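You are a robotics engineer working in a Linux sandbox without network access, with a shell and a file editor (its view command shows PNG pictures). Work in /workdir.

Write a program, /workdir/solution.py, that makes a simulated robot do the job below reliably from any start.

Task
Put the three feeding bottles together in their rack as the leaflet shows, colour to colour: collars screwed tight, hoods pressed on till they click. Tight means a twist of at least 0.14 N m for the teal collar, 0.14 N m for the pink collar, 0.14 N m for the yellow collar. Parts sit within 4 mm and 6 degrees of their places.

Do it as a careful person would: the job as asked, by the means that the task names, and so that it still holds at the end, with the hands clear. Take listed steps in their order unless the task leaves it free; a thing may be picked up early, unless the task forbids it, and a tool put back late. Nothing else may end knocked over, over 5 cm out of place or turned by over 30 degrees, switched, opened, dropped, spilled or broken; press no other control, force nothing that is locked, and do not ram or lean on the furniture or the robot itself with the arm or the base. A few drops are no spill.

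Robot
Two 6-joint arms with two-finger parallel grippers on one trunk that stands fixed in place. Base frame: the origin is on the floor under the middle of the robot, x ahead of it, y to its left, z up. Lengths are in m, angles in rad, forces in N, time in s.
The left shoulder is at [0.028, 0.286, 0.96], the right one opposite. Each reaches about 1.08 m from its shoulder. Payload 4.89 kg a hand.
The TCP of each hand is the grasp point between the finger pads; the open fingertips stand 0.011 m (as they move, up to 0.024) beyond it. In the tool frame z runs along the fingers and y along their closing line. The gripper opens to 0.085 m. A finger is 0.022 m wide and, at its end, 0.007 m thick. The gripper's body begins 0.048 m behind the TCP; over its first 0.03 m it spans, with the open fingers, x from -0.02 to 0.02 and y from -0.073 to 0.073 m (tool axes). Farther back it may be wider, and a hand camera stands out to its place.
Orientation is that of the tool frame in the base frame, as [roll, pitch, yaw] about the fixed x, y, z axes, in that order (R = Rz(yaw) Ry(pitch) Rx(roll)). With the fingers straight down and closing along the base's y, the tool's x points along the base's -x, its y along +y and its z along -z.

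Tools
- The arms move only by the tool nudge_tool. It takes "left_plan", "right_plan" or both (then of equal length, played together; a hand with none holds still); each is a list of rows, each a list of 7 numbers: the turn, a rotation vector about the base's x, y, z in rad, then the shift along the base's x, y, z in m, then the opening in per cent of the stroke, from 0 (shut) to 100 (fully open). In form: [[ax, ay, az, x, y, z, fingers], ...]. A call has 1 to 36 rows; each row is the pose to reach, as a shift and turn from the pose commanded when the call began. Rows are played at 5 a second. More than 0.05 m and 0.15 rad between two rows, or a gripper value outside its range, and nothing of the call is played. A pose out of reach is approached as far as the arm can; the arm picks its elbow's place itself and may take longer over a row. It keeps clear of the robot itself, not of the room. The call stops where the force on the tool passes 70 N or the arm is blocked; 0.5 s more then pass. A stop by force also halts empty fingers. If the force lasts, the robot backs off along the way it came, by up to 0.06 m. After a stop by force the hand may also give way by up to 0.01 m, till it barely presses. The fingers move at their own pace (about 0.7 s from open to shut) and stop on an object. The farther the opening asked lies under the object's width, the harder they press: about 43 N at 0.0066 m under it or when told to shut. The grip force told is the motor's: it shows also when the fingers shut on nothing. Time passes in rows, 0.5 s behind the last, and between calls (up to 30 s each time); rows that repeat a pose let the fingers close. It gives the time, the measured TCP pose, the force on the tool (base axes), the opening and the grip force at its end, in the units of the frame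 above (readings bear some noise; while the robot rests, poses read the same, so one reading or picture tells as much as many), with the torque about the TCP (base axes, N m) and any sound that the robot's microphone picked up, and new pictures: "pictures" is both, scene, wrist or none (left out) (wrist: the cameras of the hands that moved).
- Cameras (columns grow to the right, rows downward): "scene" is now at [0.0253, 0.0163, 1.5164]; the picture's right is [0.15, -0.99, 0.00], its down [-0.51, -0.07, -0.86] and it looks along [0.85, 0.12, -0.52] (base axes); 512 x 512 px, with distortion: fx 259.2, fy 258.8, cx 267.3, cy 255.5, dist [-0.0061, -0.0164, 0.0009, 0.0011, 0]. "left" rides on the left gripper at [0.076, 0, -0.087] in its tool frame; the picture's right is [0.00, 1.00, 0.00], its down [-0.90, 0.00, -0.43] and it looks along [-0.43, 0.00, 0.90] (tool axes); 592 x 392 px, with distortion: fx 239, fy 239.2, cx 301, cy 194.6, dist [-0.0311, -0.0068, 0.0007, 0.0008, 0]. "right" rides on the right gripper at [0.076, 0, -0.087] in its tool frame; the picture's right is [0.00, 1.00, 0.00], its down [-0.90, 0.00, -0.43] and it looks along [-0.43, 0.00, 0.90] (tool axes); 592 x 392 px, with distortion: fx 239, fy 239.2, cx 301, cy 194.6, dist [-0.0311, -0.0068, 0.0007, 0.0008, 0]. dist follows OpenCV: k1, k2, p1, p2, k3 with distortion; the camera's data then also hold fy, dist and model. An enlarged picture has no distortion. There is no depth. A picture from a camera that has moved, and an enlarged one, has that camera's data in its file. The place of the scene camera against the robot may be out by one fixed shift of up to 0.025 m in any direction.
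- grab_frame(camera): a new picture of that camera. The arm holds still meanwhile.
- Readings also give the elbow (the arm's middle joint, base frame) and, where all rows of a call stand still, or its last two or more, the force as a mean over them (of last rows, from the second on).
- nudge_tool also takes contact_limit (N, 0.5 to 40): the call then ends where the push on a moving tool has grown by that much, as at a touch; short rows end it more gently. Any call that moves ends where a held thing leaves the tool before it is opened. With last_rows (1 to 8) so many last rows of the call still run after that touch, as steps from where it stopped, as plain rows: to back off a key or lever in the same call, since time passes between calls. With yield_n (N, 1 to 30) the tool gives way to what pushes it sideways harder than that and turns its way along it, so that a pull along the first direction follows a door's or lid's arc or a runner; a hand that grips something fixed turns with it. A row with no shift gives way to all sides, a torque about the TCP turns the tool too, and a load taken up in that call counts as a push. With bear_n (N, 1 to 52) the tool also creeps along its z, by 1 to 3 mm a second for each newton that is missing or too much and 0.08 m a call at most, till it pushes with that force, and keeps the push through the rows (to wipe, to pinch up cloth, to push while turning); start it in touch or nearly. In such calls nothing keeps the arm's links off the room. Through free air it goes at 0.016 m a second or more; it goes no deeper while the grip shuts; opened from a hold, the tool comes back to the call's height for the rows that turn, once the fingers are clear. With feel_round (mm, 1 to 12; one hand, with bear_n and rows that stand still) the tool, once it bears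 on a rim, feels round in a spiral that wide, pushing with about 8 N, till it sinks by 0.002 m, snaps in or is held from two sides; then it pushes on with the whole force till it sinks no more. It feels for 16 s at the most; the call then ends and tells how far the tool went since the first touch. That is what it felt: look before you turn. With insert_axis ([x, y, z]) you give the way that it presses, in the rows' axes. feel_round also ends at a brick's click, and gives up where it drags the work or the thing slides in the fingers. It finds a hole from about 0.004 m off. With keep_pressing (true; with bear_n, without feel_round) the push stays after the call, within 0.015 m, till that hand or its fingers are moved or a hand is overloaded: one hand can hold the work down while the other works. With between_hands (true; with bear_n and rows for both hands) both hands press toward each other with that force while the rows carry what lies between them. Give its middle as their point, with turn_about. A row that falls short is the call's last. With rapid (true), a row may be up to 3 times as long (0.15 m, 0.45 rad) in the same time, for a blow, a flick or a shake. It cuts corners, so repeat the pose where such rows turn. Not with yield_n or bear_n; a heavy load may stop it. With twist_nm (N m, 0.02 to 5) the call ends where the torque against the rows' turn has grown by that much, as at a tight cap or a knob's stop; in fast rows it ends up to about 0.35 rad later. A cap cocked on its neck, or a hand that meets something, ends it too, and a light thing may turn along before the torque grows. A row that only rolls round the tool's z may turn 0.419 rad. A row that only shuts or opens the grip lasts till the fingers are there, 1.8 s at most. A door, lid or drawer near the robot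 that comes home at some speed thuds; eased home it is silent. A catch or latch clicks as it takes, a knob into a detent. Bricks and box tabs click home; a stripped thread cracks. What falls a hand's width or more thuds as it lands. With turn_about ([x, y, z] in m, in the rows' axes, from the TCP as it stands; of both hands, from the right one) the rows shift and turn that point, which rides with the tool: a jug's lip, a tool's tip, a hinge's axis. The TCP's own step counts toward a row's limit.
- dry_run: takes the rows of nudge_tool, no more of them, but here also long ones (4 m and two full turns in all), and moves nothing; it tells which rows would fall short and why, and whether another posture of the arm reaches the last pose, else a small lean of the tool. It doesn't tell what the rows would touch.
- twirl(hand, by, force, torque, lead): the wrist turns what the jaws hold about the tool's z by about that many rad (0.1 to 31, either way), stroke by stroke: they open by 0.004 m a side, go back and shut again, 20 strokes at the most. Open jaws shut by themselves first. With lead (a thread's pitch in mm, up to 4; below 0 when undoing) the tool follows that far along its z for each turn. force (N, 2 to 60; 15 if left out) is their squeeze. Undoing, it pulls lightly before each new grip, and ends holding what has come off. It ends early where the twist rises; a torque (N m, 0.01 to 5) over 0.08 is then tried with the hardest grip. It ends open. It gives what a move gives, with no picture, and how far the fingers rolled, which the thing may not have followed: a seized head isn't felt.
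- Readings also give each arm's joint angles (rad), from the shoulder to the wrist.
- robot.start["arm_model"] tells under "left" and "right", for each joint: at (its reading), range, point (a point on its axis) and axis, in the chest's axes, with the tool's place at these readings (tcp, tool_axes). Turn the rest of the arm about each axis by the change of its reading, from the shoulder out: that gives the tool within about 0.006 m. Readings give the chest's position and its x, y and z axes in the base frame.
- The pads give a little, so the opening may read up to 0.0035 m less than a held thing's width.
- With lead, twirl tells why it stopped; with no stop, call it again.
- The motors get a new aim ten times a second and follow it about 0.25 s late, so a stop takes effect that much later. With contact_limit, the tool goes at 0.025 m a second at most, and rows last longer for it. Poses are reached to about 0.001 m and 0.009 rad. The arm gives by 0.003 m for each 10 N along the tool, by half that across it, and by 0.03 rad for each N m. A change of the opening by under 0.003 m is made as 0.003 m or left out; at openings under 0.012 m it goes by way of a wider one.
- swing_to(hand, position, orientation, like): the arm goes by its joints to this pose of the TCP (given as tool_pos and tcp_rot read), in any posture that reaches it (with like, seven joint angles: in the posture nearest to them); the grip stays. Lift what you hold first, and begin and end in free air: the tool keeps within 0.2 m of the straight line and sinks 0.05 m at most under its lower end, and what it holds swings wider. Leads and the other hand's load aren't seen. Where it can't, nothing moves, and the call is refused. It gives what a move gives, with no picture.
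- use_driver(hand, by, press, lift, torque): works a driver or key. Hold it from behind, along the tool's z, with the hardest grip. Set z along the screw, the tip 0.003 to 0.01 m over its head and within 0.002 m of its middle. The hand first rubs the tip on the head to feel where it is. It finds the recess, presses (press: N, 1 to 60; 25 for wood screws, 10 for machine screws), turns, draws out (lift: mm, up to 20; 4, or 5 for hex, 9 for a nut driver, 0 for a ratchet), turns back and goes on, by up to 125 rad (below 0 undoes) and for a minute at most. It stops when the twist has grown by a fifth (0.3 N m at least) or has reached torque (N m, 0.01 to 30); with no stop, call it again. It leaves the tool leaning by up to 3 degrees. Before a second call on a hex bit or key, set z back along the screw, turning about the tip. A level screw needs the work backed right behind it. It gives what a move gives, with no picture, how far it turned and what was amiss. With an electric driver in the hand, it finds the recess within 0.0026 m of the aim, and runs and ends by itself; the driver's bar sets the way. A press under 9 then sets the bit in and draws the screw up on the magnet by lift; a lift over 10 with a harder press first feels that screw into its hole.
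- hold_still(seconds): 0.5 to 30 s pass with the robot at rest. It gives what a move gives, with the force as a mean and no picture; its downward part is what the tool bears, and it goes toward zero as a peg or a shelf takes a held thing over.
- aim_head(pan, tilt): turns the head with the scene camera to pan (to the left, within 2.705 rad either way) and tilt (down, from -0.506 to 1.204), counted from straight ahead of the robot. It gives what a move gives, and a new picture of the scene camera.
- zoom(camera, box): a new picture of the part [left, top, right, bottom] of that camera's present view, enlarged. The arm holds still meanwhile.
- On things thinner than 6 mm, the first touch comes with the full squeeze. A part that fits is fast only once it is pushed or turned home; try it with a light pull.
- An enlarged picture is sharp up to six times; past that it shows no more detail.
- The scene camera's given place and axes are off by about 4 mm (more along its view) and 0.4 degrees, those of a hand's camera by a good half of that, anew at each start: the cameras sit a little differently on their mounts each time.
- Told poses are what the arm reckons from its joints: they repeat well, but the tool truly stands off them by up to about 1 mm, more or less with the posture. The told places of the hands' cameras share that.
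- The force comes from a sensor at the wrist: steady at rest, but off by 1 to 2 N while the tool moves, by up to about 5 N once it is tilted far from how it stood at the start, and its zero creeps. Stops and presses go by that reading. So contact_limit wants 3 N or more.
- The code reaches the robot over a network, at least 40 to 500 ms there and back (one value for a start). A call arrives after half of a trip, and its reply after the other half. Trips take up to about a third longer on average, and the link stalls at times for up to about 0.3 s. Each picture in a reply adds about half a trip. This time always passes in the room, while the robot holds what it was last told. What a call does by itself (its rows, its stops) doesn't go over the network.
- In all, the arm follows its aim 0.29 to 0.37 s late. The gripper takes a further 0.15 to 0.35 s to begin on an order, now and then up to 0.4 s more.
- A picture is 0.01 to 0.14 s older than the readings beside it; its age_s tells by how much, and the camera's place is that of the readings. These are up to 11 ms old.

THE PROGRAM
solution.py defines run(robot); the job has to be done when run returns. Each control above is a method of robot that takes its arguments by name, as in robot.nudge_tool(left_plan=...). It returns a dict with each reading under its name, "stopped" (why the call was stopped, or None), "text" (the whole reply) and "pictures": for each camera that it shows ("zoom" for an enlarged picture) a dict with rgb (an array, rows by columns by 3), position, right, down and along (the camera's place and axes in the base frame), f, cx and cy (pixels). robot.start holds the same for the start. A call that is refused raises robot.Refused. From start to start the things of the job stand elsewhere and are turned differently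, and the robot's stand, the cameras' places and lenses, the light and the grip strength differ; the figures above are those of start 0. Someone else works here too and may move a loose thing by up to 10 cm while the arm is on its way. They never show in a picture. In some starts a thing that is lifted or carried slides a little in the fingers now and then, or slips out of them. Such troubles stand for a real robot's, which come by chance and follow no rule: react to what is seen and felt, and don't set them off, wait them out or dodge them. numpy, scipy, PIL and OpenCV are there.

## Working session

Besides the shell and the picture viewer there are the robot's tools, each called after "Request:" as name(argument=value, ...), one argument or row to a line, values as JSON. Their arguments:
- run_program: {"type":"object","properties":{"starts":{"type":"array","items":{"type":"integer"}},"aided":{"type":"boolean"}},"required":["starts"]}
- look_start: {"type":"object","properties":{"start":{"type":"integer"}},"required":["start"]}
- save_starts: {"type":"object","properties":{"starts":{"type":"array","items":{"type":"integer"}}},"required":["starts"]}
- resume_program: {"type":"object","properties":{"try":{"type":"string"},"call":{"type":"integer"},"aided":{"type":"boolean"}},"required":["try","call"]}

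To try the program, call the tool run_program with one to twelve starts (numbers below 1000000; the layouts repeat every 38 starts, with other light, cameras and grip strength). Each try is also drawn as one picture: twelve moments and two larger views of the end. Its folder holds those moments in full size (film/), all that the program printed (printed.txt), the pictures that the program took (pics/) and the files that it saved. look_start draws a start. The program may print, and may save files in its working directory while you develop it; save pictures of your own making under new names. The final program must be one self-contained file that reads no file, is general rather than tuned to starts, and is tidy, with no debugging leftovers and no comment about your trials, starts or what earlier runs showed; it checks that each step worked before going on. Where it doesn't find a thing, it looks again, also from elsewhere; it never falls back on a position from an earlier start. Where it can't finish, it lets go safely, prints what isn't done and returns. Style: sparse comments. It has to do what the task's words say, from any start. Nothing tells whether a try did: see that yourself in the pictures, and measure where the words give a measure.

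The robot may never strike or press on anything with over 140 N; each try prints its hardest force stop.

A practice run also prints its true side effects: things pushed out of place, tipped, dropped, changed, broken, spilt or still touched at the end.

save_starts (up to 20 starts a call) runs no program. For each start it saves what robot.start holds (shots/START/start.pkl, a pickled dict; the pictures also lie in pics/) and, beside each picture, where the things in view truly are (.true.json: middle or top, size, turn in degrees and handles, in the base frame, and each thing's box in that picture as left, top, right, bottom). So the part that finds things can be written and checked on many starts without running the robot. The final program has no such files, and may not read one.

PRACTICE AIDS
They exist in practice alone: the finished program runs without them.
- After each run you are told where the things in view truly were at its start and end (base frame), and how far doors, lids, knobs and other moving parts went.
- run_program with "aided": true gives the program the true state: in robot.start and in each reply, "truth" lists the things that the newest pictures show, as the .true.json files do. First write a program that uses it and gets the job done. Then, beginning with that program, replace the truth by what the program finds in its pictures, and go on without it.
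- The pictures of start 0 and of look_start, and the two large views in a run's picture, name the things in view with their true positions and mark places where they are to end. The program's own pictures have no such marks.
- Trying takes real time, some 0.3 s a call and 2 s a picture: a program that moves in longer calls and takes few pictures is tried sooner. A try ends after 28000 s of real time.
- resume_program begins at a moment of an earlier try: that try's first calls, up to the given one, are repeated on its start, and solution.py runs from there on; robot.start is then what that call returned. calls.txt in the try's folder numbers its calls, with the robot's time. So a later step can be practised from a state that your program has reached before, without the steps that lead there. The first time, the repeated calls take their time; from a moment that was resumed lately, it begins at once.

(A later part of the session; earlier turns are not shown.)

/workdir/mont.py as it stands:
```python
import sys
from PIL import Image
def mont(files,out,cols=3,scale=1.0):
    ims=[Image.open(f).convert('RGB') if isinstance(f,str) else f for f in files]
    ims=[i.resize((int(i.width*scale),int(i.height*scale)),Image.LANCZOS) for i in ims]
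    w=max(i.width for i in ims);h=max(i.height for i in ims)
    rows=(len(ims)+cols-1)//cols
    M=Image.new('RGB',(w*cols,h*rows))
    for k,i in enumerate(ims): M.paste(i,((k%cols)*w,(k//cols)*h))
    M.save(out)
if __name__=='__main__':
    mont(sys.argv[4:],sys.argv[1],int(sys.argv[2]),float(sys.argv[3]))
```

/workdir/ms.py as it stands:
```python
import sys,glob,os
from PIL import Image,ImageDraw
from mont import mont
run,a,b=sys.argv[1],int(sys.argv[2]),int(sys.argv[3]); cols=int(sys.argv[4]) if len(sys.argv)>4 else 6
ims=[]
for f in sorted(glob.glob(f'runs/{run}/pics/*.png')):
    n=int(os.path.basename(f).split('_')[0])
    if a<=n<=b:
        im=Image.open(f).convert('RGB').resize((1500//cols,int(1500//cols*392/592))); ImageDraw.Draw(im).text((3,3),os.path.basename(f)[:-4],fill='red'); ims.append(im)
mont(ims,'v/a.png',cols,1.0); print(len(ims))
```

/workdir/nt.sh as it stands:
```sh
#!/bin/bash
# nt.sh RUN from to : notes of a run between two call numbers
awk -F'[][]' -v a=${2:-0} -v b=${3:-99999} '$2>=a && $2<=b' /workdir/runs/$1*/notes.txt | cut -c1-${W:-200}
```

Request:
run_program(
  starts=[155,156,157,158,159,160,161,162,163,165,168,169],
  aided=false,
)

```text
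start 155: the program ran to its end; ended at 1184 s after 584 calls; force stops 0; side effects: none; picture: runs/037_start155/film.png
truly, at the start (base frame, m): bottle rack middle [0.79, 0.292, 0.754], turned -17.0 degrees; teal feeding bottle middle [0.855, 0.555, 0.791], turned -90.0 degrees; air vent middle [0.726, 0.657, 0.76], turned 30.0 degrees; bottle teat middle [0.72, 0.139, 0.76], turned 168.0 degrees; pink feeding bottle middle [0.855, 0.47, 0.791], turned -90.0 degrees; air vent middle [0.778, 0.547, 0.76], turned -135.0 degrees; bottle teat middle [0.71, -0.055, 0.764], turned -90.0 degrees; yellow feeding bottle middle [0.882, 0.635, 0.791], turned -52.0 degrees; air vent middle [0.735, 0.47, 0.76], turned -90.0 degrees; bottle teat middle [0.71, -0.14, 0.764], turned -90.0 degrees; teal collar middle [0.79, -0.14, 0.755], turned -90.0 degrees; bottle hood middle [0.87, 0.03, 0.767], turned -90.0 degrees; pink collar middle [0.79, 0.03, 0.755], turned -90.0 degrees; bottle hood middle [0.87, -0.055, 0.767], turned -90.0 degrees; yellow collar middle [0.79, -0.055, 0.755], turned -90.0 degrees; bottle hood middle [0.873, -0.159, 0.767], turned -22.0 degrees
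truly, at the end (base frame, m): bottle rack middle [0.79, 0.292, 0.754], turned -17.0 degrees; teal feeding bottle middle [0.71, 0.317, 0.793], turned 105.0 degrees; air vent middle [0.791, 0.292, 0.837], turned -60.0 degrees; bottle teat middle [0.71, 0.317, 0.863], turned 68.0 degrees; pink feeding bottle middle [0.791, 0.293, 0.793], turned -175.0 degrees; air vent middle [0.872, 0.268, 0.837], turned 89.0 degrees; bottle teat middle [0.791, 0.292, 0.863], turned -151.0 degrees; yellow feeding bottle middle [0.873, 0.268, 0.793], turned 164.0 degrees; air vent middle [0.71, 0.318, 0.837], turned 141.0 degrees; bottle teat middle [0.872, 0.268, 0.863], turned -176.0 degrees; teal collar middle [0.71, 0.317, 0.841], turned 16.0 degrees; bottle hood middle [0.71, 0.317, 0.868], turned -59.0 degrees; pink collar middle [0.791, 0.293, 0.841], turned 46.0 degrees; bottle hood middle [0.791, 0.293, 0.868], turned -69.0 degrees; yellow collar middle [0.873, 0.268, 0.841], turned 0.0 degrees; bottle hood middle [0.873, 0.268, 0.868], turned 11.0 degrees
Trouble with the pink set's vent: the vent is no longer where it was
The teal collar is tight at 0.29 N m.
The pink collar is tight at 0.28 N m.
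The yellow collar is tight at 0.26 N m.
The teal bottle's hood has clicked.
The pink bottle's hood has clicked.
The yellow bottle's hood has clicked.
The three bottles are put together.

start 156: the program ran to its end; ended at 1256 s after 699 calls; force stops 0; side effects: none; picture: runs/037_start156/film.png
truly, at the start (base frame, m): bottle rack middle [0.864, 0.239, 0.754], turned -94.0 degrees; teal feeding bottle middle [0.905, 0.555, 0.791], turned -90.0 degrees; air vent middle [0.824, 0.595, 0.76], turned 17.0 degrees; bottle teat middle [0.762, 0.136, 0.76], turned -24.0 degrees; pink feeding bottle middle [0.905, 0.47, 0.791], turned -90.0 degrees; air vent middle [0.743, 0.533, 0.76], turned -92.0 degrees; bottle teat middle [0.765, -0.001, 0.764], turned -97.0 degrees; yellow feeding bottle middle [0.905, 0.64, 0.791], turned -90.0 degrees; air vent middle [0.785, 0.47, 0.76], turned -90.0 degrees; bottle teat middle [0.759, -0.135, 0.764], turned -90.0 degrees; teal collar middle [0.839, -0.136, 0.755], turned -90.0 degrees; bottle hood middle [0.92, 0.034, 0.767], turned -90.0 degrees; pink collar middle [0.84, 0.034, 0.755], turned -90.0 degrees; bottle hood middle [0.932, -0.05, 0.767], turned -4.0 degrees; yellow collar middle [0.84, -0.051, 0.755], turned -90.0 degrees; bottle hood middle [0.926, -0.15, 0.767], turned 103.0 degrees
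truly, at the end (base frame, m): bottle rack middle [0.864, 0.239, 0.754], turned -94.0 degrees; teal feeding bottle middle [0.871, 0.324, 0.793], turned 105.0 degrees; bottle teat middle [0.979, 0.31, 0.752], turned -6.0 degrees; pink feeding bottle middle [0.865, 0.239, 0.793], turned 165.0 degrees; bottle teat middle [0.865, 0.239, 0.863], turned -136.0 degrees; yellow feeding bottle middle [0.86, 0.154, 0.793], turned 92.0 degrees; bottle teat middle [0.86, 0.154, 0.863], turned 175.0 degrees; teal collar middle [0.871, 0.324, 0.841], turned 11.0 degrees; bottle hood middle [0.871, 0.324, 0.868], turned -73.0 degrees; pink collar middle [0.865, 0.239, 0.841], turned 61.0 degrees; bottle hood middle [0.865, 0.239, 0.868], turned 18.0 degrees; yellow collar middle [0.86, 0.154, 0.841], turned -44.0 degrees; bottle hood middle [0.86, 0.154, 0.868], turned 128.0 degrees
Trouble with the teal set's collar: the collar isn't seen in its place
Trouble with the teal set's collar: the fingers missed the collar's ledge
The teal collar is tight at 0.34 N m.
The pink collar is tight at 0.24 N m.
The yellow collar is tight at 0.23 N m.
The teal bottle's hood has clicked.
The pink bottle's hood has clicked.
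The yellow bottle's hood has clicked.
The three bottles are put together.

start 157: the program ran to its end; ended at 1070 s after 556 calls; force stops 0; side effects: none; picture: runs/037_start157/film.png
truly, at the start (base frame, m): bottle rack middle [0.806, 0.268, 0.754], turned 62.0 degrees; teal feeding bottle middle [0.821, 0.542, 0.791], turned 3.0 degrees; air vent middle [0.783, 0.657, 0.76], turned -21.0 degrees; bottle teat middle [0.692, 0.048, 0.764], turned -137.0 degrees; pink feeding bottle middle [0.855, 0.47, 0.791], turned -90.0 degrees; air vent middle [0.712, 0.548, 0.76], turned 68.0 degrees; bottle teat middle [0.695, -0.057, 0.764], turned -99.0 degrees; yellow feeding bottle middle [0.855, 0.64, 0.791], turned -90.0 degrees; air vent middle [0.735, 0.47, 0.76], turned -90.0 degrees; bottle teat middle [0.71, -0.14, 0.764], turned -90.0 degrees; teal collar middle [0.79, -0.14, 0.755], turned -90.0 degrees; bottle hood middle [0.87, 0.03, 0.767], turned -90.0 degrees; pink collar middle [0.79, 0.03, 0.755], turned -90.0 degrees; bottle hood middle [0.87, -0.055, 0.767], turned -90.0 degrees; yellow collar middle [0.79, -0.055, 0.755], turned -90.0 degrees; bottle hood middle [0.86, -0.158, 0.767], turned 90.0 degrees
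truly, at the end (base frame, m): bottle rack middle [0.807, 0.268, 0.754], turned 62.0 degrees; teal feeding bottle middle [0.768, 0.194, 0.793], turned -111.0 degrees; air vent middle [0.847, 0.344, 0.837], turned -159.0 degrees; bottle teat middle [0.768, 0.194, 0.863], turned 88.0 degrees; pink feeding bottle middle [0.807, 0.269, 0.793], turned -146.0 degrees; air vent middle [0.767, 0.194, 0.837], turned -77.0 degrees; bottle teat middle [0.808, 0.269, 0.863], turned -170.0 degrees; yellow feeding bottle middle [0.847, 0.344, 0.793], turned 150.0 degrees; air vent middle [0.808, 0.269, 0.837], turned -177.0 degrees; bottle teat middle [0.846, 0.344, 0.863], turned -168.0 degrees; teal collar middle [0.768, 0.194, 0.841], turned 4.0 degrees; bottle hood middle [0.768, 0.194, 0.868], turned -68.0 degrees; pink collar middle [0.807, 0.269, 0.841], turned 77.0 degrees; bottle hood middle [0.807, 0.269, 0.868], turned -76.0 degrees; yellow collar middle [0.847, 0.344, 0.841], turned 20.0 degrees; bottle hood middle [0.847, 0.344, 0.868], turned 145.0 degrees
The teal collar is tight at 0.30 N m.
The pink collar is tight at 0.28 N m.
The yellow collar is tight at 0.28 N m.
The teal bottle's hood has clicked.
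The pink bottle's hood has clicked.
The yellow bottle's hood has clicked.
The three bottles are put together.

start 158: the program ran to its end; ended at 1145 s after 577 calls; force stops 0; side effects: none; picture: runs/037_start158/film.png
truly, at the start (base frame, m): bottle rack middle [0.823, 0.218, 0.754], turned -158.0 degrees; teal feeding bottle middle [0.908, 0.548, 0.791], turned -92.0 degrees; air vent middle [0.757, 0.597, 0.76], turned 3.0 degrees; bottle teat middle [0.772, 0.035, 0.764], turned 54.0 degrees; pink feeding bottle middle [0.872, 0.475, 0.791], turned 109.0 degrees; air vent middle [0.824, 0.577, 0.76], turned -6.0 degrees; bottle teat middle [0.782, -0.058, 0.764], turned -90.0 degrees; yellow feeding bottle middle [0.911, 0.633, 0.791], turned -92.0 degrees; air vent middle [0.785, 0.467, 0.76], turned -92.0 degrees; bottle teat middle [0.782, -0.143, 0.764], turned -90.0 degrees; teal collar middle [0.862, -0.143, 0.755], turned -90.0 degrees; bottle hood middle [0.942, 0.027, 0.767], turned -90.0 degrees; pink collar middle [0.862, 0.027, 0.755], turned -90.0 degrees; bottle hood middle [0.942, -0.058, 0.767], turned -90.0 degrees; yellow collar middle [0.862, -0.058, 0.755], turned -90.0 degrees; bottle hood middle [0.942, -0.143, 0.767], turned -90.0 degrees
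truly, at the end (base frame, m): bottle rack middle [0.823, 0.219, 0.754], turned -159.0 degrees; teal feeding bottle middle [0.903, 0.251, 0.793], turned 99.0 degrees; air vent middle [0.904, 0.251, 0.837], turned -143.0 degrees; bottle teat middle [0.904, 0.251, 0.863], turned -54.0 degrees; pink feeding bottle middle [0.824, 0.22, 0.793], turned -27.0 degrees; air vent middle [0.745, 0.188, 0.837], turned -144.0 degrees; bottle teat middle [0.824, 0.219, 0.863], turned 157.0 degrees; yellow feeding bottle middle [0.745, 0.189, 0.793], turned 127.0 degrees; air vent middle [0.823, 0.22, 0.837], turned 132.0 degrees; bottle teat middle [0.745, 0.188, 0.863], turned -179.0 degrees; teal collar middle [0.903, 0.251, 0.841], turned -23.0 degrees; bottle hood middle [0.903, 0.251, 0.868], turned -79.0 degrees; pink collar middle [0.824, 0.22, 0.841], turned 14.0 degrees; bottle hood middle [0.824, 0.22, 0.868], turned -98.0 degrees; yellow collar middle [0.745, 0.189, 0.841], turned -7.0 degrees; bottle hood middle [0.745, 0.189, 0.868], turned -66.0 degrees
The teal collar is tight at 0.29 N m.
The pink collar is tight at 0.23 N m.
The yellow collar is tight at 0.25 N m.
The teal bottle's hood has clicked.
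The pink bottle's hood has clicked.
The yellow bottle's hood has clicked.
The three bottles are put together.

start 159: the program ran to its end; ended at 1141 s after 595 calls; force stops 0; side effects: none; picture: runs/037_start159/film.png
truly, at the start (base frame, m): bottle rack middle [0.837, 0.225, 0.754], turned 3.0 degrees; teal feeding bottle middle [0.928, 0.501, 0.791], turned 79.0 degrees; air vent middle [0.825, 0.567, 0.76], turned 107.0 degrees; bottle teat middle [0.789, -0.007, 0.764], turned -94.0 degrees; pink feeding bottle middle [0.922, 0.413, 0.791], turned -81.0 degrees; air vent middle [0.831, 0.46, 0.76], turned -151.0 degrees; bottle teat middle [0.789, -0.074, 0.764], turned 2.0 degrees; yellow feeding bottle middle [0.894, 0.581, 0.791], turned -81.0 degrees; air vent middle [0.803, 0.393, 0.76], turned -81.0 degrees; bottle teat middle [0.775, -0.176, 0.764], turned -94.0 degrees; teal collar middle [0.855, -0.183, 0.755], turned -94.0 degrees; bottle hood middle [0.948, -0.019, 0.767], turned -94.0 degrees; pink collar middle [0.868, -0.013, 0.755], turned -94.0 degrees; bottle hood middle [0.941, -0.104, 0.767], turned -94.0 degrees; yellow collar middle [0.862, -0.098, 0.755], turned -94.0 degrees; bottle hood middle [0.935, -0.189, 0.767], turned -94.0 degrees
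truly, at the end (base frame, m): bottle rack middle [0.838, 0.225, 0.754], turned 3.0 degrees; teal feeding bottle middle [0.754, 0.221, 0.793], turned -45.0 degrees; air vent middle [0.923, 0.23, 0.837], turned 39.0 degrees; bottle teat middle [0.754, 0.221, 0.863], turned 162.0 degrees; pink feeding bottle middle [0.838, 0.226, 0.793], turned 152.0 degrees; air vent middle [0.839, 0.226, 0.837], turned 80.0 degrees; bottle teat middle [0.839, 0.226, 0.863], turned -91.0 degrees; yellow feeding bottle middle [0.923, 0.23, 0.793], turned -150.0 degrees; air vent middle [0.754, 0.221, 0.837], turned 148.0 degrees; bottle teat middle [0.924, 0.231, 0.863], turned -114.0 degrees; teal collar middle [0.754, 0.221, 0.841], turned -28.0 degrees; bottle hood middle [0.754, 0.221, 0.868], turned -97.0 degrees; pink collar middle [0.838, 0.226, 0.841], turned 11.0 degrees; bottle hood middle [0.838, 0.226, 0.868], turned -79.0 degrees; yellow collar middle [0.923, 0.23, 0.841], turned 58.0 degrees; bottle hood middle [0.923, 0.23, 0.868], turned -56.0 degrees
The teal collar is tight at 0.24 N m.
The pink collar is tight at 0.22 N m.
The yellow collar is tight at 0.24 N m.
The teal bottle's hood has clicked.
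The pink bottle's hood has clicked.
The yellow bottle's hood has clicked.
The three bottles are put together.

start 160: the program ran to its end; ended at 1236 s after 618 calls; force stops 0; side effects: none; picture: runs/037_start160/film.png
truly, at the start (base frame, m): bottle rack middle [0.832, 0.306, 0.754], turned -138.0 degrees; teal feeding bottle middle [0.862, 0.615, 0.791], turned 11.0 degrees; air vent middle [0.737, 0.691, 0.76], turned 159.0 degrees; bottle teat middle [0.76, 0.08, 0.764], turned -90.0 degrees; pink feeding bottle middle [0.876, 0.514, 0.791], turned 142.0 degrees; air vent middle [0.756, 0.607, 0.76], turned -74.0 degrees; bottle teat middle [0.76, -0.005, 0.764], turned -90.0 degrees; yellow feeding bottle middle [0.905, 0.69, 0.791], turned -90.0 degrees; air vent middle [0.785, 0.52, 0.76], turned -90.0 degrees; bottle teat middle [0.76, -0.09, 0.764], turned -90.0 degrees; teal collar middle [0.84, -0.09, 0.755], turned -90.0 degrees; bottle hood middle [0.92, 0.08, 0.767], turned -90.0 degrees; pink collar middle [0.84, 0.08, 0.755], turned -90.0 degrees; bottle hood middle [0.92, -0.005, 0.767], turned -90.0 degrees; yellow collar middle [0.84, -0.005, 0.755], turned -90.0 degrees; bottle hood middle [0.92, -0.09, 0.767], turned -90.0 degrees
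truly, at the end (base frame, m): bottle rack middle [0.831, 0.305, 0.754], turned -138.0 degrees; teal feeding bottle middle [0.895, 0.363, 0.793], turned -78.0 degrees; bottle teat middle [0.896, 0.363, 0.863], turned -144.0 degrees; pink feeding bottle middle [0.833, 0.305, 0.793], turned 80.0 degrees; bottle teat middle [0.832, 0.306, 0.863], turned -130.0 degrees; yellow feeding bottle middle [0.77, 0.248, 0.793], turned 179.0 degrees; bottle teat middle [0.77, 0.248, 0.863], turned -142.0 degrees; teal collar middle [0.895, 0.363, 0.841], turned 62.0 degrees; bottle hood middle [0.895, 0.363, 0.868], turned -79.0 degrees; pink collar middle [0.833, 0.305, 0.841], turned 91.0 degrees; bottle hood middle [0.833, 0.305, 0.868], turned -71.0 degrees; yellow collar middle [0.77, 0.248, 0.841], turned 30.0 degrees; bottle hood middle [0.77, 0.248, 0.868], turned -55.0 degrees
The teal collar is tight at 0.22 N m.
The pink collar is tight at 0.29 N m.
The yellow collar is tight at 0.30 N m.
The teal bottle's hood has clicked.
Trouble with the pink set's hood: the hood isn't seen in its place
The pink bottle's hood has clicked.
The yellow bottle's hood has clicked.
The three bottles are put together.

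start 161: the program ran to its end; ended at 986 s after 534 calls; force stops 0; side effects: none; picture: runs/037_start161/film.png
truly, at the start (base frame, m): bottle rack middle [0.734, 0.382, 0.754], turned -14.0 degrees; teal feeding bottle middle [0.872, 0.623, 0.791], turned -177.0 degrees; air vent middle [0.776, 0.615, 0.76], turned 78.0 degrees; bottle teat middle [0.724, 0.199, 0.76], turned 97.0 degrees; pink feeding bottle middle [0.855, 0.52, 0.791], turned -90.0 degrees; air vent middle [0.708, 0.602, 0.76], turned -109.0 degrees; bottle teat middle [0.721, 0.06, 0.764], turned 55.0 degrees; yellow feeding bottle middle [0.837, 0.705, 0.791], turned 80.0 degrees; air vent middle [0.735, 0.52, 0.76], turned -90.0 degrees; bottle teat middle [0.723, -0.095, 0.764], turned -89.0 degrees; teal collar middle [0.803, -0.094, 0.755], turned -89.0 degrees; bottle hood middle [0.88, 0.077, 0.767], turned -89.0 degrees; pink collar middle [0.8, 0.076, 0.755], turned -89.0 degrees; bottle hood middle [0.881, -0.008, 0.767], turned -89.0 degrees; yellow collar middle [0.801, -0.009, 0.755], turned -89.0 degrees; bottle hood middle [0.883, -0.093, 0.767], turned -89.0 degrees
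truly, at the end (base frame, m): bottle rack middle [0.734, 0.382, 0.754], turned -14.0 degrees; teal feeding bottle middle [0.653, 0.403, 0.793], turned 149.0 degrees; air vent middle [0.817, 0.362, 0.837], turned 3.0 degrees; bottle teat middle [0.653, 0.404, 0.863], turned 65.0 degrees; pink feeding bottle middle [0.735, 0.382, 0.793], turned 146.0 degrees; air vent middle [0.653, 0.403, 0.837], turned -175.0 degrees; bottle teat middle [0.736, 0.383, 0.863], turned -48.0 degrees; yellow feeding bottle middle [0.818, 0.362, 0.793], turned 0.0 degrees; air vent middle [0.736, 0.383, 0.837], turned 145.0 degrees; bottle teat middle [0.817, 0.362, 0.863], turned -109.0 degrees; teal collar middle [0.653, 0.403, 0.841], turned 90.0 degrees; bottle hood middle [0.653, 0.403, 0.868], turned -48.0 degrees; pink collar middle [0.735, 0.382, 0.841], turned 30.0 degrees; bottle hood middle [0.735, 0.382, 0.868], turned -71.0 degrees; yellow collar middle [0.818, 0.362, 0.841], turned 61.0 degrees; bottle hood middle [0.818, 0.362, 0.868], turned -51.0 degrees
The teal collar is tight at 0.25 N m.
The pink collar is tight at 0.26 N m.
The yellow collar is tight at 0.21 N m.
The teal bottle's hood has clicked.
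The pink bottle's hood has clicked.
The yellow bottle's hood has clicked.
The three bottles are put together.

start 162: the program ran to its end; ended at 1083 s after 553 calls; force stops 0; side effects: none; picture: runs/037_start162/film.png
truly, at the start (base frame, m): bottle rack middle [0.824, 0.266, 0.754], turned 158.0 degrees; teal feeding bottle middle [0.933, 0.538, 0.791], turned 80.0 degrees; air vent middle [0.831, 0.626, 0.76], turned -119.0 degrees; bottle teat middle [0.735, 0.13, 0.76], turned 114.0 degrees; pink feeding bottle middle [0.908, 0.466, 0.791], turned -91.0 degrees; air vent middle [0.827, 0.553, 0.76], turned 164.0 degrees; bottle teat middle [0.774, 0.029, 0.764], turned 83.0 degrees; yellow feeding bottle middle [0.91, 0.636, 0.791], turned -91.0 degrees; air vent middle [0.788, 0.468, 0.76], turned -91.0 degrees; bottle teat middle [0.76, -0.14, 0.764], turned -90.0 degrees; teal collar middle [0.84, -0.14, 0.755], turned -90.0 degrees; bottle hood middle [0.92, 0.03, 0.767], turned -90.0 degrees; pink collar middle [0.848, 0.041, 0.755], turned 87.0 degrees; bottle hood middle [0.92, -0.055, 0.767], turned -90.0 degrees; yellow collar middle [0.84, -0.055, 0.755], turned -90.0 degrees; bottle hood middle [0.92, -0.14, 0.767], turned -90.0 degrees
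truly, at the end (base frame, m): bottle rack middle [0.824, 0.266, 0.754], turned 157.0 degrees; teal feeding bottle middle [0.903, 0.234, 0.793], turned -22.0 degrees; air vent middle [0.747, 0.3, 0.837], turned 102.0 degrees; bottle teat middle [0.903, 0.234, 0.863], turned 70.0 degrees; pink feeding bottle middle [0.825, 0.267, 0.793], turned 137.0 degrees; air vent middle [0.825, 0.266, 0.837], turned 24.0 degrees; bottle teat middle [0.825, 0.266, 0.863], turned -19.0 degrees; yellow feeding bottle middle [0.747, 0.299, 0.793], turned 127.0 degrees; air vent middle [0.904, 0.234, 0.837], turned -159.0 degrees; bottle teat middle [0.747, 0.3, 0.863], turned -178.0 degrees; teal collar middle [0.903, 0.234, 0.841], turned 67.0 degrees; bottle hood middle [0.903, 0.234, 0.868], turned -79.0 degrees; pink collar middle [0.825, 0.267, 0.841], turned 163.0 degrees; bottle hood middle [0.825, 0.267, 0.868], turned -89.0 degrees; yellow collar middle [0.747, 0.299, 0.841], turned -7.0 degrees; bottle hood middle [0.747, 0.299, 0.868], turned -55.0 degrees
The teal collar is tight at 0.21 N m.
The pink collar is tight at 0.25 N m.
The yellow collar is tight at 0.26 N m.
The teal bottle's hood has clicked.
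The pink bottle's hood has clicked.
The yellow bottle's hood has clicked.
The three bottles are put together.

start 163: the program ran to its end; ended at 1114 s after 578 calls; force stops 0; side effects: none; picture: runs/037_start163/film.png
truly, at the start (base frame, m): bottle rack middle [0.769, 0.157, 0.754], turned 137.0 degrees; teal feeding bottle middle [0.866, 0.459, 0.791], turned 129.0 degrees; air vent middle [0.745, 0.529, 0.76], turned 38.0 degrees; bottle teat middle [0.729, -0.063, 0.764], turned -89.0 degrees; pink feeding bottle middle [0.855, 0.37, 0.791], turned -90.0 degrees; air vent middle [0.735, 0.455, 0.76], turned -90.0 degrees; bottle teat middle [0.731, -0.148, 0.764], turned -89.0 degrees; yellow feeding bottle middle [0.855, 0.54, 0.791], turned -90.0 degrees; air vent middle [0.735, 0.37, 0.76], turned -90.0 degrees; bottle teat middle [0.732, -0.233, 0.764], turned -89.0 degrees; teal collar middle [0.812, -0.231, 0.755], turned -89.0 degrees; bottle hood middle [0.889, -0.059, 0.767], turned -89.0 degrees; pink collar middle [0.809, -0.061, 0.755], turned -89.0 degrees; bottle hood middle [0.891, -0.144, 0.767], turned -89.0 degrees; yellow collar middle [0.811, -0.146, 0.755], turned -89.0 degrees; bottle hood middle [0.892, -0.229, 0.767], turned -89.0 degrees
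truly, at the end (base frame, m): bottle rack middle [0.769, 0.156, 0.754], turned 136.0 degrees; teal feeding bottle middle [0.831, 0.098, 0.793], turned 24.0 degrees; air vent middle [0.708, 0.215, 0.837], turned -44.0 degrees; bottle teat middle [0.831, 0.098, 0.863], turned 169.0 degrees; pink feeding bottle middle [0.77, 0.156, 0.793], turned -169.0 degrees; air vent middle [0.831, 0.098, 0.837], turned 127.0 degrees; bottle teat middle [0.769, 0.156, 0.863], turned -155.0 degrees; yellow feeding bottle middle [0.708, 0.215, 0.793], turned -170.0 degrees; air vent middle [0.769, 0.156, 0.837], turned -171.0 degrees; bottle teat middle [0.708, 0.216, 0.863], turned -133.0 degrees; teal collar middle [0.831, 0.098, 0.841], turned -29.0 degrees; bottle hood middle [0.831, 0.098, 0.868], turned -82.0 degrees; pink collar middle [0.77, 0.156, 0.841], turned 54.0 degrees; bottle hood middle [0.77, 0.156, 0.868], turned -78.0 degrees; yellow collar middle [0.708, 0.215, 0.841], turned 50.0 degrees; bottle hood middle [0.708, 0.215, 0.868], turned -53.0 degrees
The teal collar is tight at 0.22 N m.
The pink collar is tight at 0.26 N m.
The yellow collar is tight at 0.28 N m.
The teal bottle's hood has clicked.
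The pink bottle's hood has clicked.
The yellow bottle's hood has clicked.
The three bottles are put together.

start 165: the program ran to its end; ended at 1127 s after 585 calls; force stops 0; side effects: none; picture: runs/037_start165/film.png
truly, at the start (base frame, m): bottle rack middle [0.854, 0.325, 0.754], turned 16.0 degrees; teal feeding bottle middle [0.882, 0.613, 0.791], turned 34.0 degrees; air vent middle [0.837, 0.711, 0.76], turned 9.0 degrees; bottle teat middle [0.771, 0.201, 0.76], turned -73.0 degrees; pink feeding bottle middle [0.873, 0.519, 0.791], turned -75.0 degrees; air vent middle [0.785, 0.605, 0.76], turned -90.0 degrees; bottle teat middle [0.768, 0.06, 0.764], turned -4.0 degrees; yellow feeding bottle middle [0.905, 0.69, 0.791], turned -90.0 degrees; air vent middle [0.785, 0.52, 0.76], turned -90.0 degrees; bottle teat middle [0.768, -0.089, 0.764], turned -87.0 degrees; teal collar middle [0.848, -0.085, 0.755], turned -87.0 degrees; bottle hood middle [0.919, 0.089, 0.767], turned -87.0 degrees; pink collar middle [0.84, 0.085, 0.755], turned -87.0 degrees; bottle hood middle [0.924, 0.004, 0.767], turned -87.0 degrees; yellow collar middle [0.844, 0.0, 0.755], turned -87.0 degrees; bottle hood middle [0.928, -0.081, 0.767], turned -87.0 degrees
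truly, at the end (base frame, m): bottle rack middle [0.854, 0.326, 0.754], turned 16.0 degrees; teal feeding bottle middle [0.773, 0.303, 0.793], turned -113.0 degrees; air vent middle [0.937, 0.35, 0.837], turned -134.0 degrees; bottle teat middle [0.772, 0.303, 0.863], turned -142.0 degrees; pink feeding bottle middle [0.854, 0.326, 0.793], turned -128.0 degrees; air vent middle [0.853, 0.326, 0.837], turned -145.0 degrees; bottle teat middle [0.853, 0.326, 0.863], turned -26.0 degrees; yellow feeding bottle middle [0.937, 0.35, 0.793], turned 133.0 degrees; air vent middle [0.772, 0.303, 0.837], turned 145.0 degrees; bottle teat middle [0.938, 0.35, 0.863], turned -169.0 degrees; teal collar middle [0.773, 0.303, 0.841], turned 17.0 degrees; bottle hood middle [0.773, 0.303, 0.868], turned -73.0 degrees; pink collar middle [0.854, 0.326, 0.841], turned 85.0 degrees; bottle hood middle [0.854, 0.326, 0.868], turned -69.0 degrees; yellow collar middle [0.937, 0.35, 0.841], turned -1.0 degrees; bottle hood middle [0.937, 0.35, 0.868], turned -52.0 degrees
Trouble with the pink set's vent: the vent is no longer where it was
The teal collar is tight at 0.30 N m.
The pink collar is tight at 0.27 N m.
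The yellow collar is tight at 0.26 N m.
The teal bottle's hood has clicked.
The pink bottle's hood has clicked.
The yellow bottle's hood has clicked.
The three bottles are put together.

start 168: the program ran to its end; ended at 1075 s after 563 calls; force stops 0; side effects: none; picture: runs/037_start168/film.png
truly, at the start (base frame, m): bottle rack middle [0.796, 0.227, 0.754], turned -33.0 degrees; air vent middle [0.727, 0.553, 0.76], turned -30.0 degrees; bottle teat middle [0.687, 0.076, 0.76], turned 101.0 degrees; pink feeding bottle middle [0.825, 0.413, 0.791], turned 179.0 degrees; air vent middle [0.76, 0.484, 0.76], turned 100.0 degrees; bottle teat middle [0.712, -0.106, 0.764], turned -91.0 degrees; yellow feeding bottle middle [0.855, 0.59, 0.791], turned -90.0 degrees; air vent middle [0.735, 0.42, 0.76], turned -90.0 degrees; bottle teat middle [0.712, -0.191, 0.764], turned -91.0 degrees; teal collar middle [0.792, -0.192, 0.755], turned -91.0 degrees; bottle hood middle [0.873, -0.023, 0.767], turned -91.0 degrees; pink collar middle [0.793, -0.022, 0.755], turned -91.0 degrees; bottle hood middle [0.872, -0.108, 0.767], turned -91.0 degrees; yellow collar middle [0.795, -0.096, 0.755], turned -9.0 degrees; bottle hood middle [0.872, -0.193, 0.767], turned -91.0 degrees; collar tray middle [0.792, -0.107, 0.745], turned -91.0 degrees
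truly, at the end (base frame, m): bottle rack middle [0.797, 0.227, 0.754], turned -33.0 degrees; teal feeding bottle middle [0.727, 0.275, 0.793], turned 119.0 degrees; air vent middle [0.797, 0.228, 0.837], turned -111.0 degrees; bottle teat middle [0.727, 0.274, 0.863], turned 40.0 degrees; pink feeding bottle middle [0.798, 0.227, 0.793], turned 111.0 degrees; air vent middle [0.869, 0.18, 0.837], turned -76.0 degrees; bottle teat middle [0.797, 0.227, 0.863], turned -136.0 degrees; yellow feeding bottle middle [0.869, 0.18, 0.793], turned 85.0 degrees; air vent middle [0.727, 0.274, 0.837], turned 166.0 degrees; bottle teat middle [0.869, 0.181, 0.863], turned 143.0 degrees; teal collar middle [0.727, 0.275, 0.841], turned 30.0 degrees; bottle hood middle [0.727, 0.275, 0.868], turned -74.0 degrees; pink collar middle [0.798, 0.227, 0.841], turned 66.0 degrees; bottle hood middle [0.798, 0.227, 0.868], turned -80.0 degrees; yellow collar middle [0.869, 0.18, 0.841], turned 33.0 degrees; bottle hood middle [0.869, 0.18, 0.868], turned -59.0 degrees
The teal collar is tight at 0.26 N m.
The pink collar is tight at 0.36 N m.
The yellow collar is tight at 0.80 N m.
The teal bottle's hood has clicked.
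The pink bottle's hood has clicked.
The yellow bottle's hood has clicked.
The three bottles are put together.

start 169: the program ran to its end; ended at 1153 s after 649 calls; force stops 0; side effects: none; picture: runs/037_start169/film.png
truly, at the start (base frame, m): bottle rack middle [0.733, 0.215, 0.754], turned 170.0 degrees; teal feeding bottle middle [0.855, 0.555, 0.791], turned -90.0 degrees; air vent middle [0.704, 0.638, 0.76], turned -179.0 degrees; bottle teat middle [0.729, 0.048, 0.764], turned -96.0 degrees; pink feeding bottle middle [0.855, 0.47, 0.791], turned -90.0 degrees; air vent middle [0.756, 0.534, 0.76], turned 100.0 degrees; bottle teat middle [0.72, -0.037, 0.764], turned -96.0 degrees; yellow feeding bottle middle [0.855, 0.64, 0.791], turned -90.0 degrees; air vent middle [0.735, 0.47, 0.76], turned -90.0 degrees; bottle teat middle [0.711, -0.121, 0.764], turned -96.0 degrees; teal collar middle [0.791, -0.13, 0.755], turned -96.0 degrees; bottle hood middle [0.888, 0.031, 0.767], turned -96.0 degrees; pink collar middle [0.809, 0.039, 0.755], turned -96.0 degrees; bottle hood middle [0.879, -0.054, 0.767], turned -96.0 degrees; yellow collar middle [0.8, -0.045, 0.755], turned -96.0 degrees; bottle hood middle [0.87, -0.138, 0.767], turned -96.0 degrees
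truly, at the end (base frame, m): bottle rack middle [0.733, 0.215, 0.754], turned 170.0 degrees; teal feeding bottle middle [0.816, 0.201, 0.793], turned 98.0 degrees; bottle teat middle [0.816, 0.201, 0.863], turned 158.0 degrees; pink feeding bottle middle [0.733, 0.216, 0.793], turned -152.0 degrees; bottle teat middle [0.733, 0.216, 0.863], turned -133.0 degrees; yellow feeding bottle middle [0.65, 0.231, 0.793], turned 119.0 degrees; bottle teat middle [0.65, 0.231, 0.863], turned 170.0 degrees; teal collar middle [0.816, 0.201, 0.841], turned 18.0 degrees; bottle hood middle [0.816, 0.201, 0.868], turned -71.0 degrees; pink collar middle [0.733, 0.216, 0.841], turned 81.0 degrees; bottle hood middle [0.733, 0.216, 0.868], turned -83.0 degrees; yellow collar middle [0.65, 0.231, 0.841], turned -19.0 degrees; bottle hood middle [0.65, 0.231, 0.868], turned -70.0 degrees; bottle tray middle [0.79, 0.555, 0.745], turned -90.0 degrees
Trouble with the pink set's teat: the teat is no longer where it was
The teal collar is tight at 0.28 N m.
The pink collar is tight at 0.23 N m.
The yellow collar is tight at 0.27 N m.
The teal bottle's hood has clicked.
Trouble with the pink set's hood: the hood isn't seen in its place
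The pink bottle's hood has clicked.
The yellow bottle's hood has clicked.
The three bottles are put together.
```

```bash
cd /workdir; ls runs/037_start156/pics/*.png | wc -l; python ms.py 037_start156 195 480 10
```

```text
229
105
```

View /workdir/v/a.png

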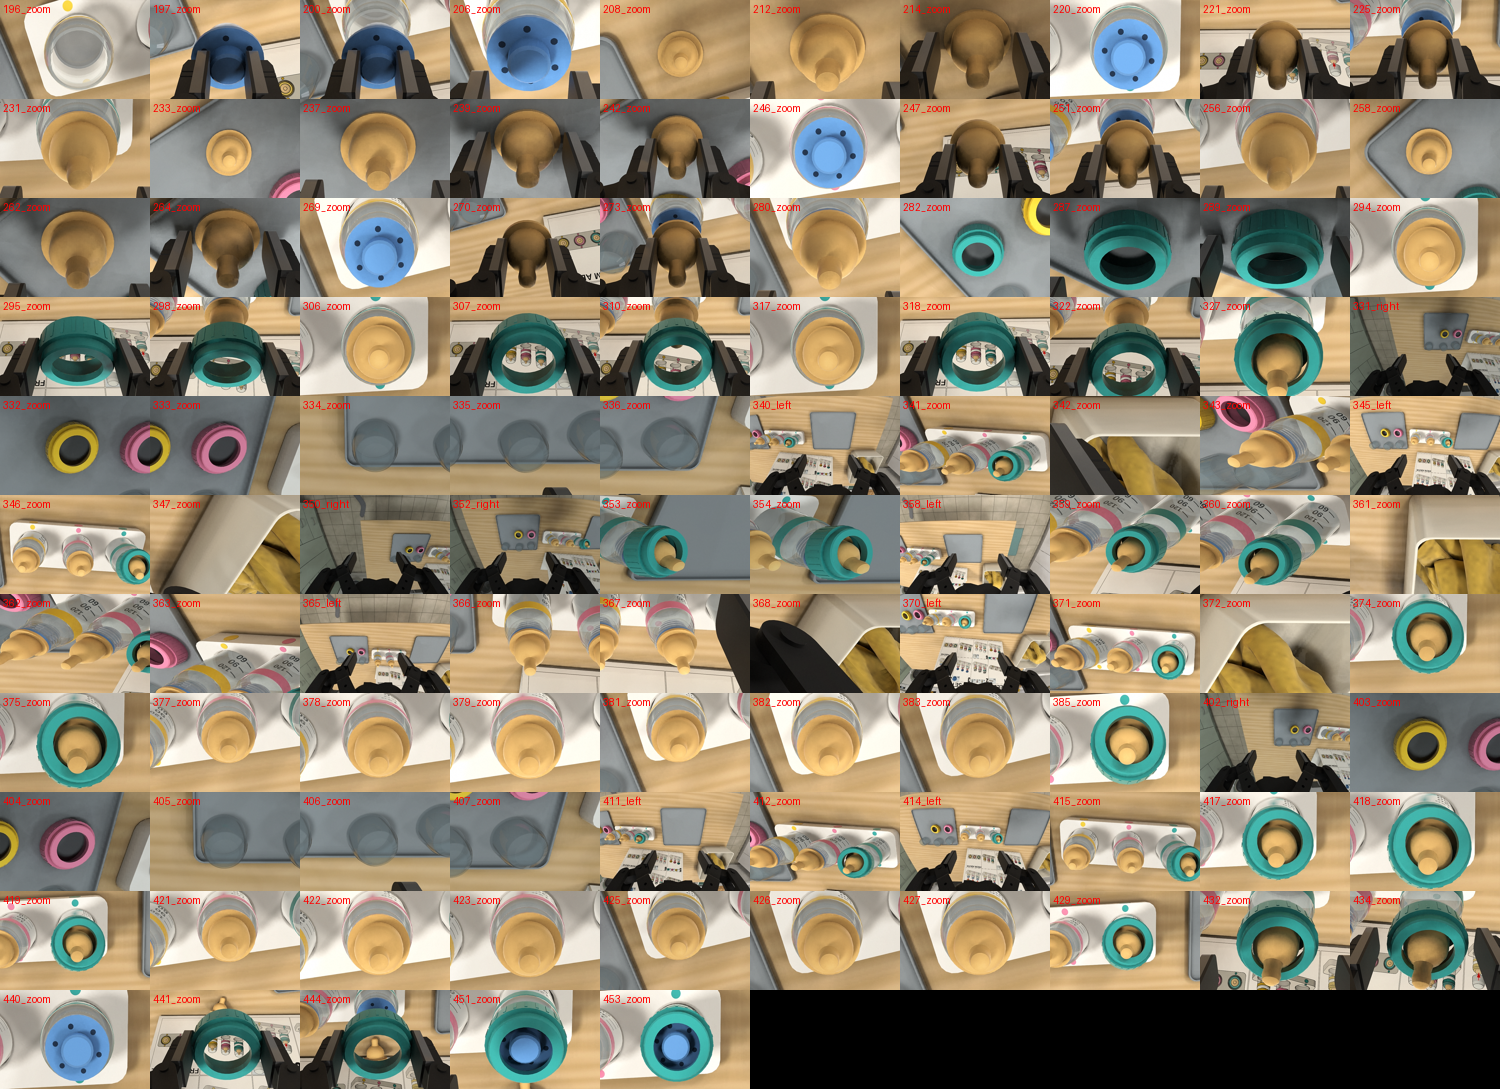

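```bash
cd /workdir; cat devlog.py; W=210 ./nt.sh 032_start28 290 330
```

```text
import numpy as np, pickle, math
from scipy.spatial.transform import Rotation as Rot
class G: robot=None; truth=None; calls=0; log=[]; last={}; T={}
def things(t): return t['things'] if isinstance(t,dict) else t
class Enough(BaseException): pass
class Wrap:
    def __init__(s,r): s.r=r; s.start=r.start; s.Refused=r.Refused
    def __getattr__(s,name):
        f=getattr(s.r,name)
        def g(**kw):
            if G.calls>=G.until: raise Enough()
            rep=f(**kw); G.calls+=1
            with open('trace.txt','a') as o:
              if 'left_tool_pos' in rep:
                sd='right' if 'right_plan' in kw or kw.get('camera')=='right' else 'left'; pl=kw.get(sd+'_plan')
                ff=lambda v,k,n:' '.join(f'{x*k:.{n}f}' for x in v)
                print(f'[{G.calls}]',name[:5],sd[0],*( [len(pl),'d=',ff(pl[-1][3:6],1e3,1),f'r={pl[-1][2]:.2f} o={pl[-1][6]*.85:.1f}'] if pl else []),*[f'{k[:4]}={v}' for k,v in kw.items() if 'plan' not in k and k not in('box','camera')],
                  '| p=',ff(rep[sd+'_tool_pos'],1e3,1),f"y={rep[sd+'_tcp_rot'][2]:.2f}",'F=',ff(rep[sd+'_ft_force'],1,1),f"T={rep[sd+'_ft_torque'][2]:.2f} w={rep[sd+'_grip_width']*1e3:.1f} g={rep[sd+'_finger_force']:.0f}",(rep['stopped'] or '')[17:60],rep.get('heard') or '',file=o)
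            if rep.get('truth') and rep.get('pictures'): G.truth=things(rep['truth'])
            if rep.get('pictures'): G.last=list(rep['pictures'].values())[0]
            if rep.get('heard') and rep['heard']!='snap': note('HEARD',rep['heard'])
            return rep
        return g
def wrap(r):
    G.robot=Wrap(r); G.calls=0; G.log=[]; G.truth=None; return G.robot
def fmt(a):
    if hasattr(a,'readings'):
        f=lambda v,k,n:' '.join(f'{x*k:.{n}f}' for x in v)
        return f"{a.side[0].upper()} p={f(a.read('tool_pos'),1e3,1)} F={f(a.read('ft_force'),1,1)} Tz={a.read('ft_torque')[2]:.2f} w={a.width*1e3:.1f} g={float(a.read('finger_force')):.0f}"
    return str(a)
def note(*a):
    with open('notes.txt','a') as f: print(f'[{G.calls}]',*map(fmt,a),file=f)
def kind(t):
    n=t['name']
    return 'tray' if 'tray' in n else 'bottle' if 'feeding' in n else [k for k in('rack','vent','teat','collar','hood','') if k in n][0]
H=dict(bottle=.095,vent=.033,teat=.04,collar=.022,hood=.046,rack=.028)
def keep(tag,arm,view,k,guess,fit,good,shares,**more):
    import cv2
    err=''
    if G.truth and fit is not None and k in H:
        mid=fit.foot+fit.axes[:,2]*H[k]/2
        T=[t for t in G.truth if kind(t)==k]
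        if T:
            t=min(T,key=lambda t:np.linalg.norm(t['centre']-mid)); e=(mid-t['centre'])*1e3
            err='err '+' '.join(f'{x:.1f}' for x in e)+f" t{t['tilt']}" if np.linalg.norm(e)<30 else 'FALSE'
    pic={key:val for key,val in G.last.items() if key!='rgb'}
    G.log.append(dict(tag=tag,call=G.calls,side=arm.side,kind=k,guess=np.array(guess),good=good,png=cv2.imencode('.png',view.rgb)[1],hidden=cv2.imencode('.png',view.hidden)[1],
        pic=pic,told=view.told,mount=arm.mount.copy(),cast=view.cast,pose=arm.pose,width=arm.width,truth=G.truth,load=arm.load and (arm.load.kind,arm.load.foot,arm.load.axes),
        fit=fit and (fit.foot,fit.axes,fit.score,fit.shown),**more))
    sh=' '.join(f'{c[0]}{s:.2f}' for c,s in shares.items() if s>.02)
    note(tag,arm.side[0].upper(),k,'ok' if good else 'NO',*( [np.round(fit.foot*1e3,1),f's{fit.score:.2f} v{fit.shown:.2f} lean{math.degrees(math.acos(min(1,fit.axes[2,2]))):.0f}'] if fit else []),sh,err)
def finish(job):
    pickle.dump(G.log,open('log.pkl','wb'))
    print('END calls',G.calls,'clock',job.left.readings['clock'])

# ---- checkpoints, so that resume_program can go on with the job's state
import os, json
def _plain(x,memo):
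    if isinstance(x,(list,tuple)): return type(x)(_plain(v,memo) for v in x)
    if isinstance(x,dict): return {k:_plain(v,memo) for k,v in x.items()}
    if type(x).__name__ in('Part','Fit','Grip'): return {'__cls':type(x).__name__,'d':_plain(vars(x),memo)}
    return x
def _rich(x,g):
    if isinstance(x,(list,tuple)): return type(x)(_rich(v,g) for v in x)
    if isinstance(x,dict):
        if '__cls' in x:
            o=g[x['__cls']].__new__(g[x['__cls']]); vars(o).update(_rich(x['d'],g)); return o
        return {k:_rich(v,g) for k,v in x.items()}
    return x
def checkpoint(job,tag=''):
    st={k:v for k,v in vars(job).items() if k not in('left','right','arms')}
    arms={s:{k:getattr(getattr(job,s),k) for k in('mount','cast','calibrated','opening','load','grip')} for s in('left','right')}
    st=_plain(dict(job=st,arms=arms),None)
    st['job']['room']=st['job']['room'].astype(np.float16)
    G.T[G.calls]=st; G.tags.append((G.calls,tag and ''.join(w[0] for w in tag.replace('-',' ').split()[::-1])))
G.tags=[]
def resume():
    p='/workdir/resume.json'
    if not os.path.exists(p): return None
    import glob
    r=json.load(open(p)); d=pickle.load(open(glob.glob(f"/workdir/runs/{r['run']}*/state.pkl")[0],'rb'))
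    return r['call'],d
def wrap(r):
    G.robot=Wrap(r); G.calls=0; G.log=[]; G.truth=None; G.T={}; G.tags=[]; G.res=None; G.until=json.load(open('/workdir/resume.json')).get('until' if float(r.start['clock'])>0 else 'cap',1500)
    if float(r.start['clock'])>0:
        G.res=resume(); call,d=G.res
        G.calls=call; G.T={c:s for c,s in d['states'].items() if c<=call}; G.start=d['start']
        G.robot.start=dict(d['start'],**{k:v for k,v in r.start.items() if k!='pictures'})
        G.now=dict(G.robot.start); G.robot.start=d['start']
    else: G.start={k:v for k,v in r.start.items()}
    return G.robot
def restore(job,g):
    if not G.res: return
    call,d=G.res; R=json.load(open('/workdir/resume.json')); st=_rich(d['states'][R.get('state',call)],g)
    vars(job).update(st['job']); job.room=job.room.astype(float); job.room=np.pad(job.room,((0,0),(0,g['FIELD'].shape[1]-job.room.shape[1])))
    for s in('left','right'): vars(getattr(job,s)).update(st['arms'][s])
    job.left.readings.update(G.now)
def finish(job):
    pickle.dump(G.log,open('log.pkl','wb'))
    pickle.dump(dict(states=G.T,start=G.start),open('state.pkl','wb'))
    note('checkpoints',' '.join(f'{c}:{t}' for c,t in G.tags))
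    print('END calls',G.calls,'clock',job.left.readings['clock'])

def sure(): return bool(G.res) and 'state' not in json.load(open('/workdir/resume.json'))
def where(e):
    import traceback
    return '' if type(e).__name__=='Trouble' else traceback.format_exc()
[290] inspect L teat ok [918.4 292.4 843.6] s0.87 v1.00 lean0 a0.96 err 1.4 -0.6 0.6 t0
[290]    seated [ 1.1 -0.7  0.1]
[292] inspect L collar ok [ 840.5 -139.8  744.1] s0.78 v1.00 lean0 t1.00 err 0.5 0.2 0.1 t0
[296] inspect L collar ok [ 840.4 -139.9  744.8] s0.76 v1.00 lean0 t1.00 err 0.4 0.1 0.8 t0
[298] inspect L collar ok [ 840.6 -140.2  744.6] s0.74 v1.00 lean0 t1.00 err 0.6 -0.2 0.6 t0
[299] grip collar tilt 0.00 cost 0.5 gap 16 swing -0.3 pitch 0.30 L p=836.9 -135.6 768.8 F=-0.1 0.2 1.5 Tz=0.02 w=54.0 g=24
[303] inspect L teat ok [746.8 297.9 842.9] s0.97 v1.00 lean0 a1.00 err 0.8 -0.1 -0.1 t0
[304] held L collar ok [789.9 291.  979.3] s0.55 v0.73 lean17  err 4.1 -0.6 -2.2 t17
[304]    moved [ 0.1 -0.2 -1.8] L p=791.8 290.8 1002.9 F=0.0 0.5 0.2 Tz=-0.01 w=53.2 g=21
[307] held L collar ok [746.1 297.8 881.7] s0.62 v0.75 lean3  err 4.7 -1.3 -4.3 t0
[307]    moved [ 1.6 -0.1  3.6] L p=741.4 298.8 908.7 F=-0.6 0.5 1.5 Tz=-0.01 w=53.2 g=21
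[309] stop touch L p=740.4 299.2 867.1 F=-0.5 0.4 1.1 Tz=-0.03 w=53.2 g=21
[310] stop touch L p=740.8 299.2 865.8 F=-0.2 0.2 2.1 Tz=-0.01 w=53.2 g=22
[311] stop touch L p=740.6 299.0 865.6 F=-0.3 0.4 2.5 Tz=-0.01 w=53.2 g=21
[311] lower collar short 3.9 L p=740.6 299.0 865.6 F=-0.3 0.4 2.5 Tz=-0.01 w=53.2 g=21
[315] inspect L teat ok [745.4 297.8 842.9] s0.97 v1.00 lean0 a1.00 err 0.4 -0.2 -0.1 t0
[316] held L collar ok [787.9 290.5 976.7] s0.61 v0.75 lean23  err 2.2 -0.2 -6.2 t16
[316]    moved [ 0.7  0.3 -0.4] L p=792.0 289.9 1003.5 F=-0.3 0.3 0.5 Tz=-0.03 w=53.2 g=21
[319] held L collar ok [746.1 297.6 884.6] s0.64 v0.76 lean3  err 5.4 -1.4 -4.4 t7
[319]    moved [-0.6 -0.3  0.6] L p=738.5 299.0 911.2 F=-0.8 0.7 1.1 Tz=-0.02 w=53.2 g=21
[321] stop touch L p=739.0 298.6 865.4 F=-0.8 0.5 1.2 Tz=-0.01 w=53.2 g=21
[322] stop touch L p=738.6 298.8 865.0 F=-0.9 0.7 0.7 Tz=-0.04 w=53.2 g=21
[322] lower collar short 3.7 L p=738.6 298.8 865.0 F=-0.9 0.7 0.7 Tz=-0.04 w=53.2 g=21
[326] inspect L teat ok [745.3 298.1 842.8] s0.97 v1.00 lean0 a1.00 err 0.3 0.1 -0.2 t0
[327] held L collar ok [785.5 291.4 977.7] s0.67 v0.75 lean23  err 1.9 -0.4 -5.3 t16
[327]    moved [ 0.9  0.2 -1. ] L p=790.0 290.6 1004.1 F=0.0 0.4 0.1 Tz=-0.02 w=53.2 g=21
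[330] held L collar ok [745.2 297.6 885. ] s0.64 v0.74 lean0  err 4.2 -0.4 -4.0 t7
[330]    moved [ 0.1 -0.1 -0.2] L p=739.1 298.9 911.0 F=-1.1 0.4 1.0 Tz=0.01 w=53.2 g=21
```

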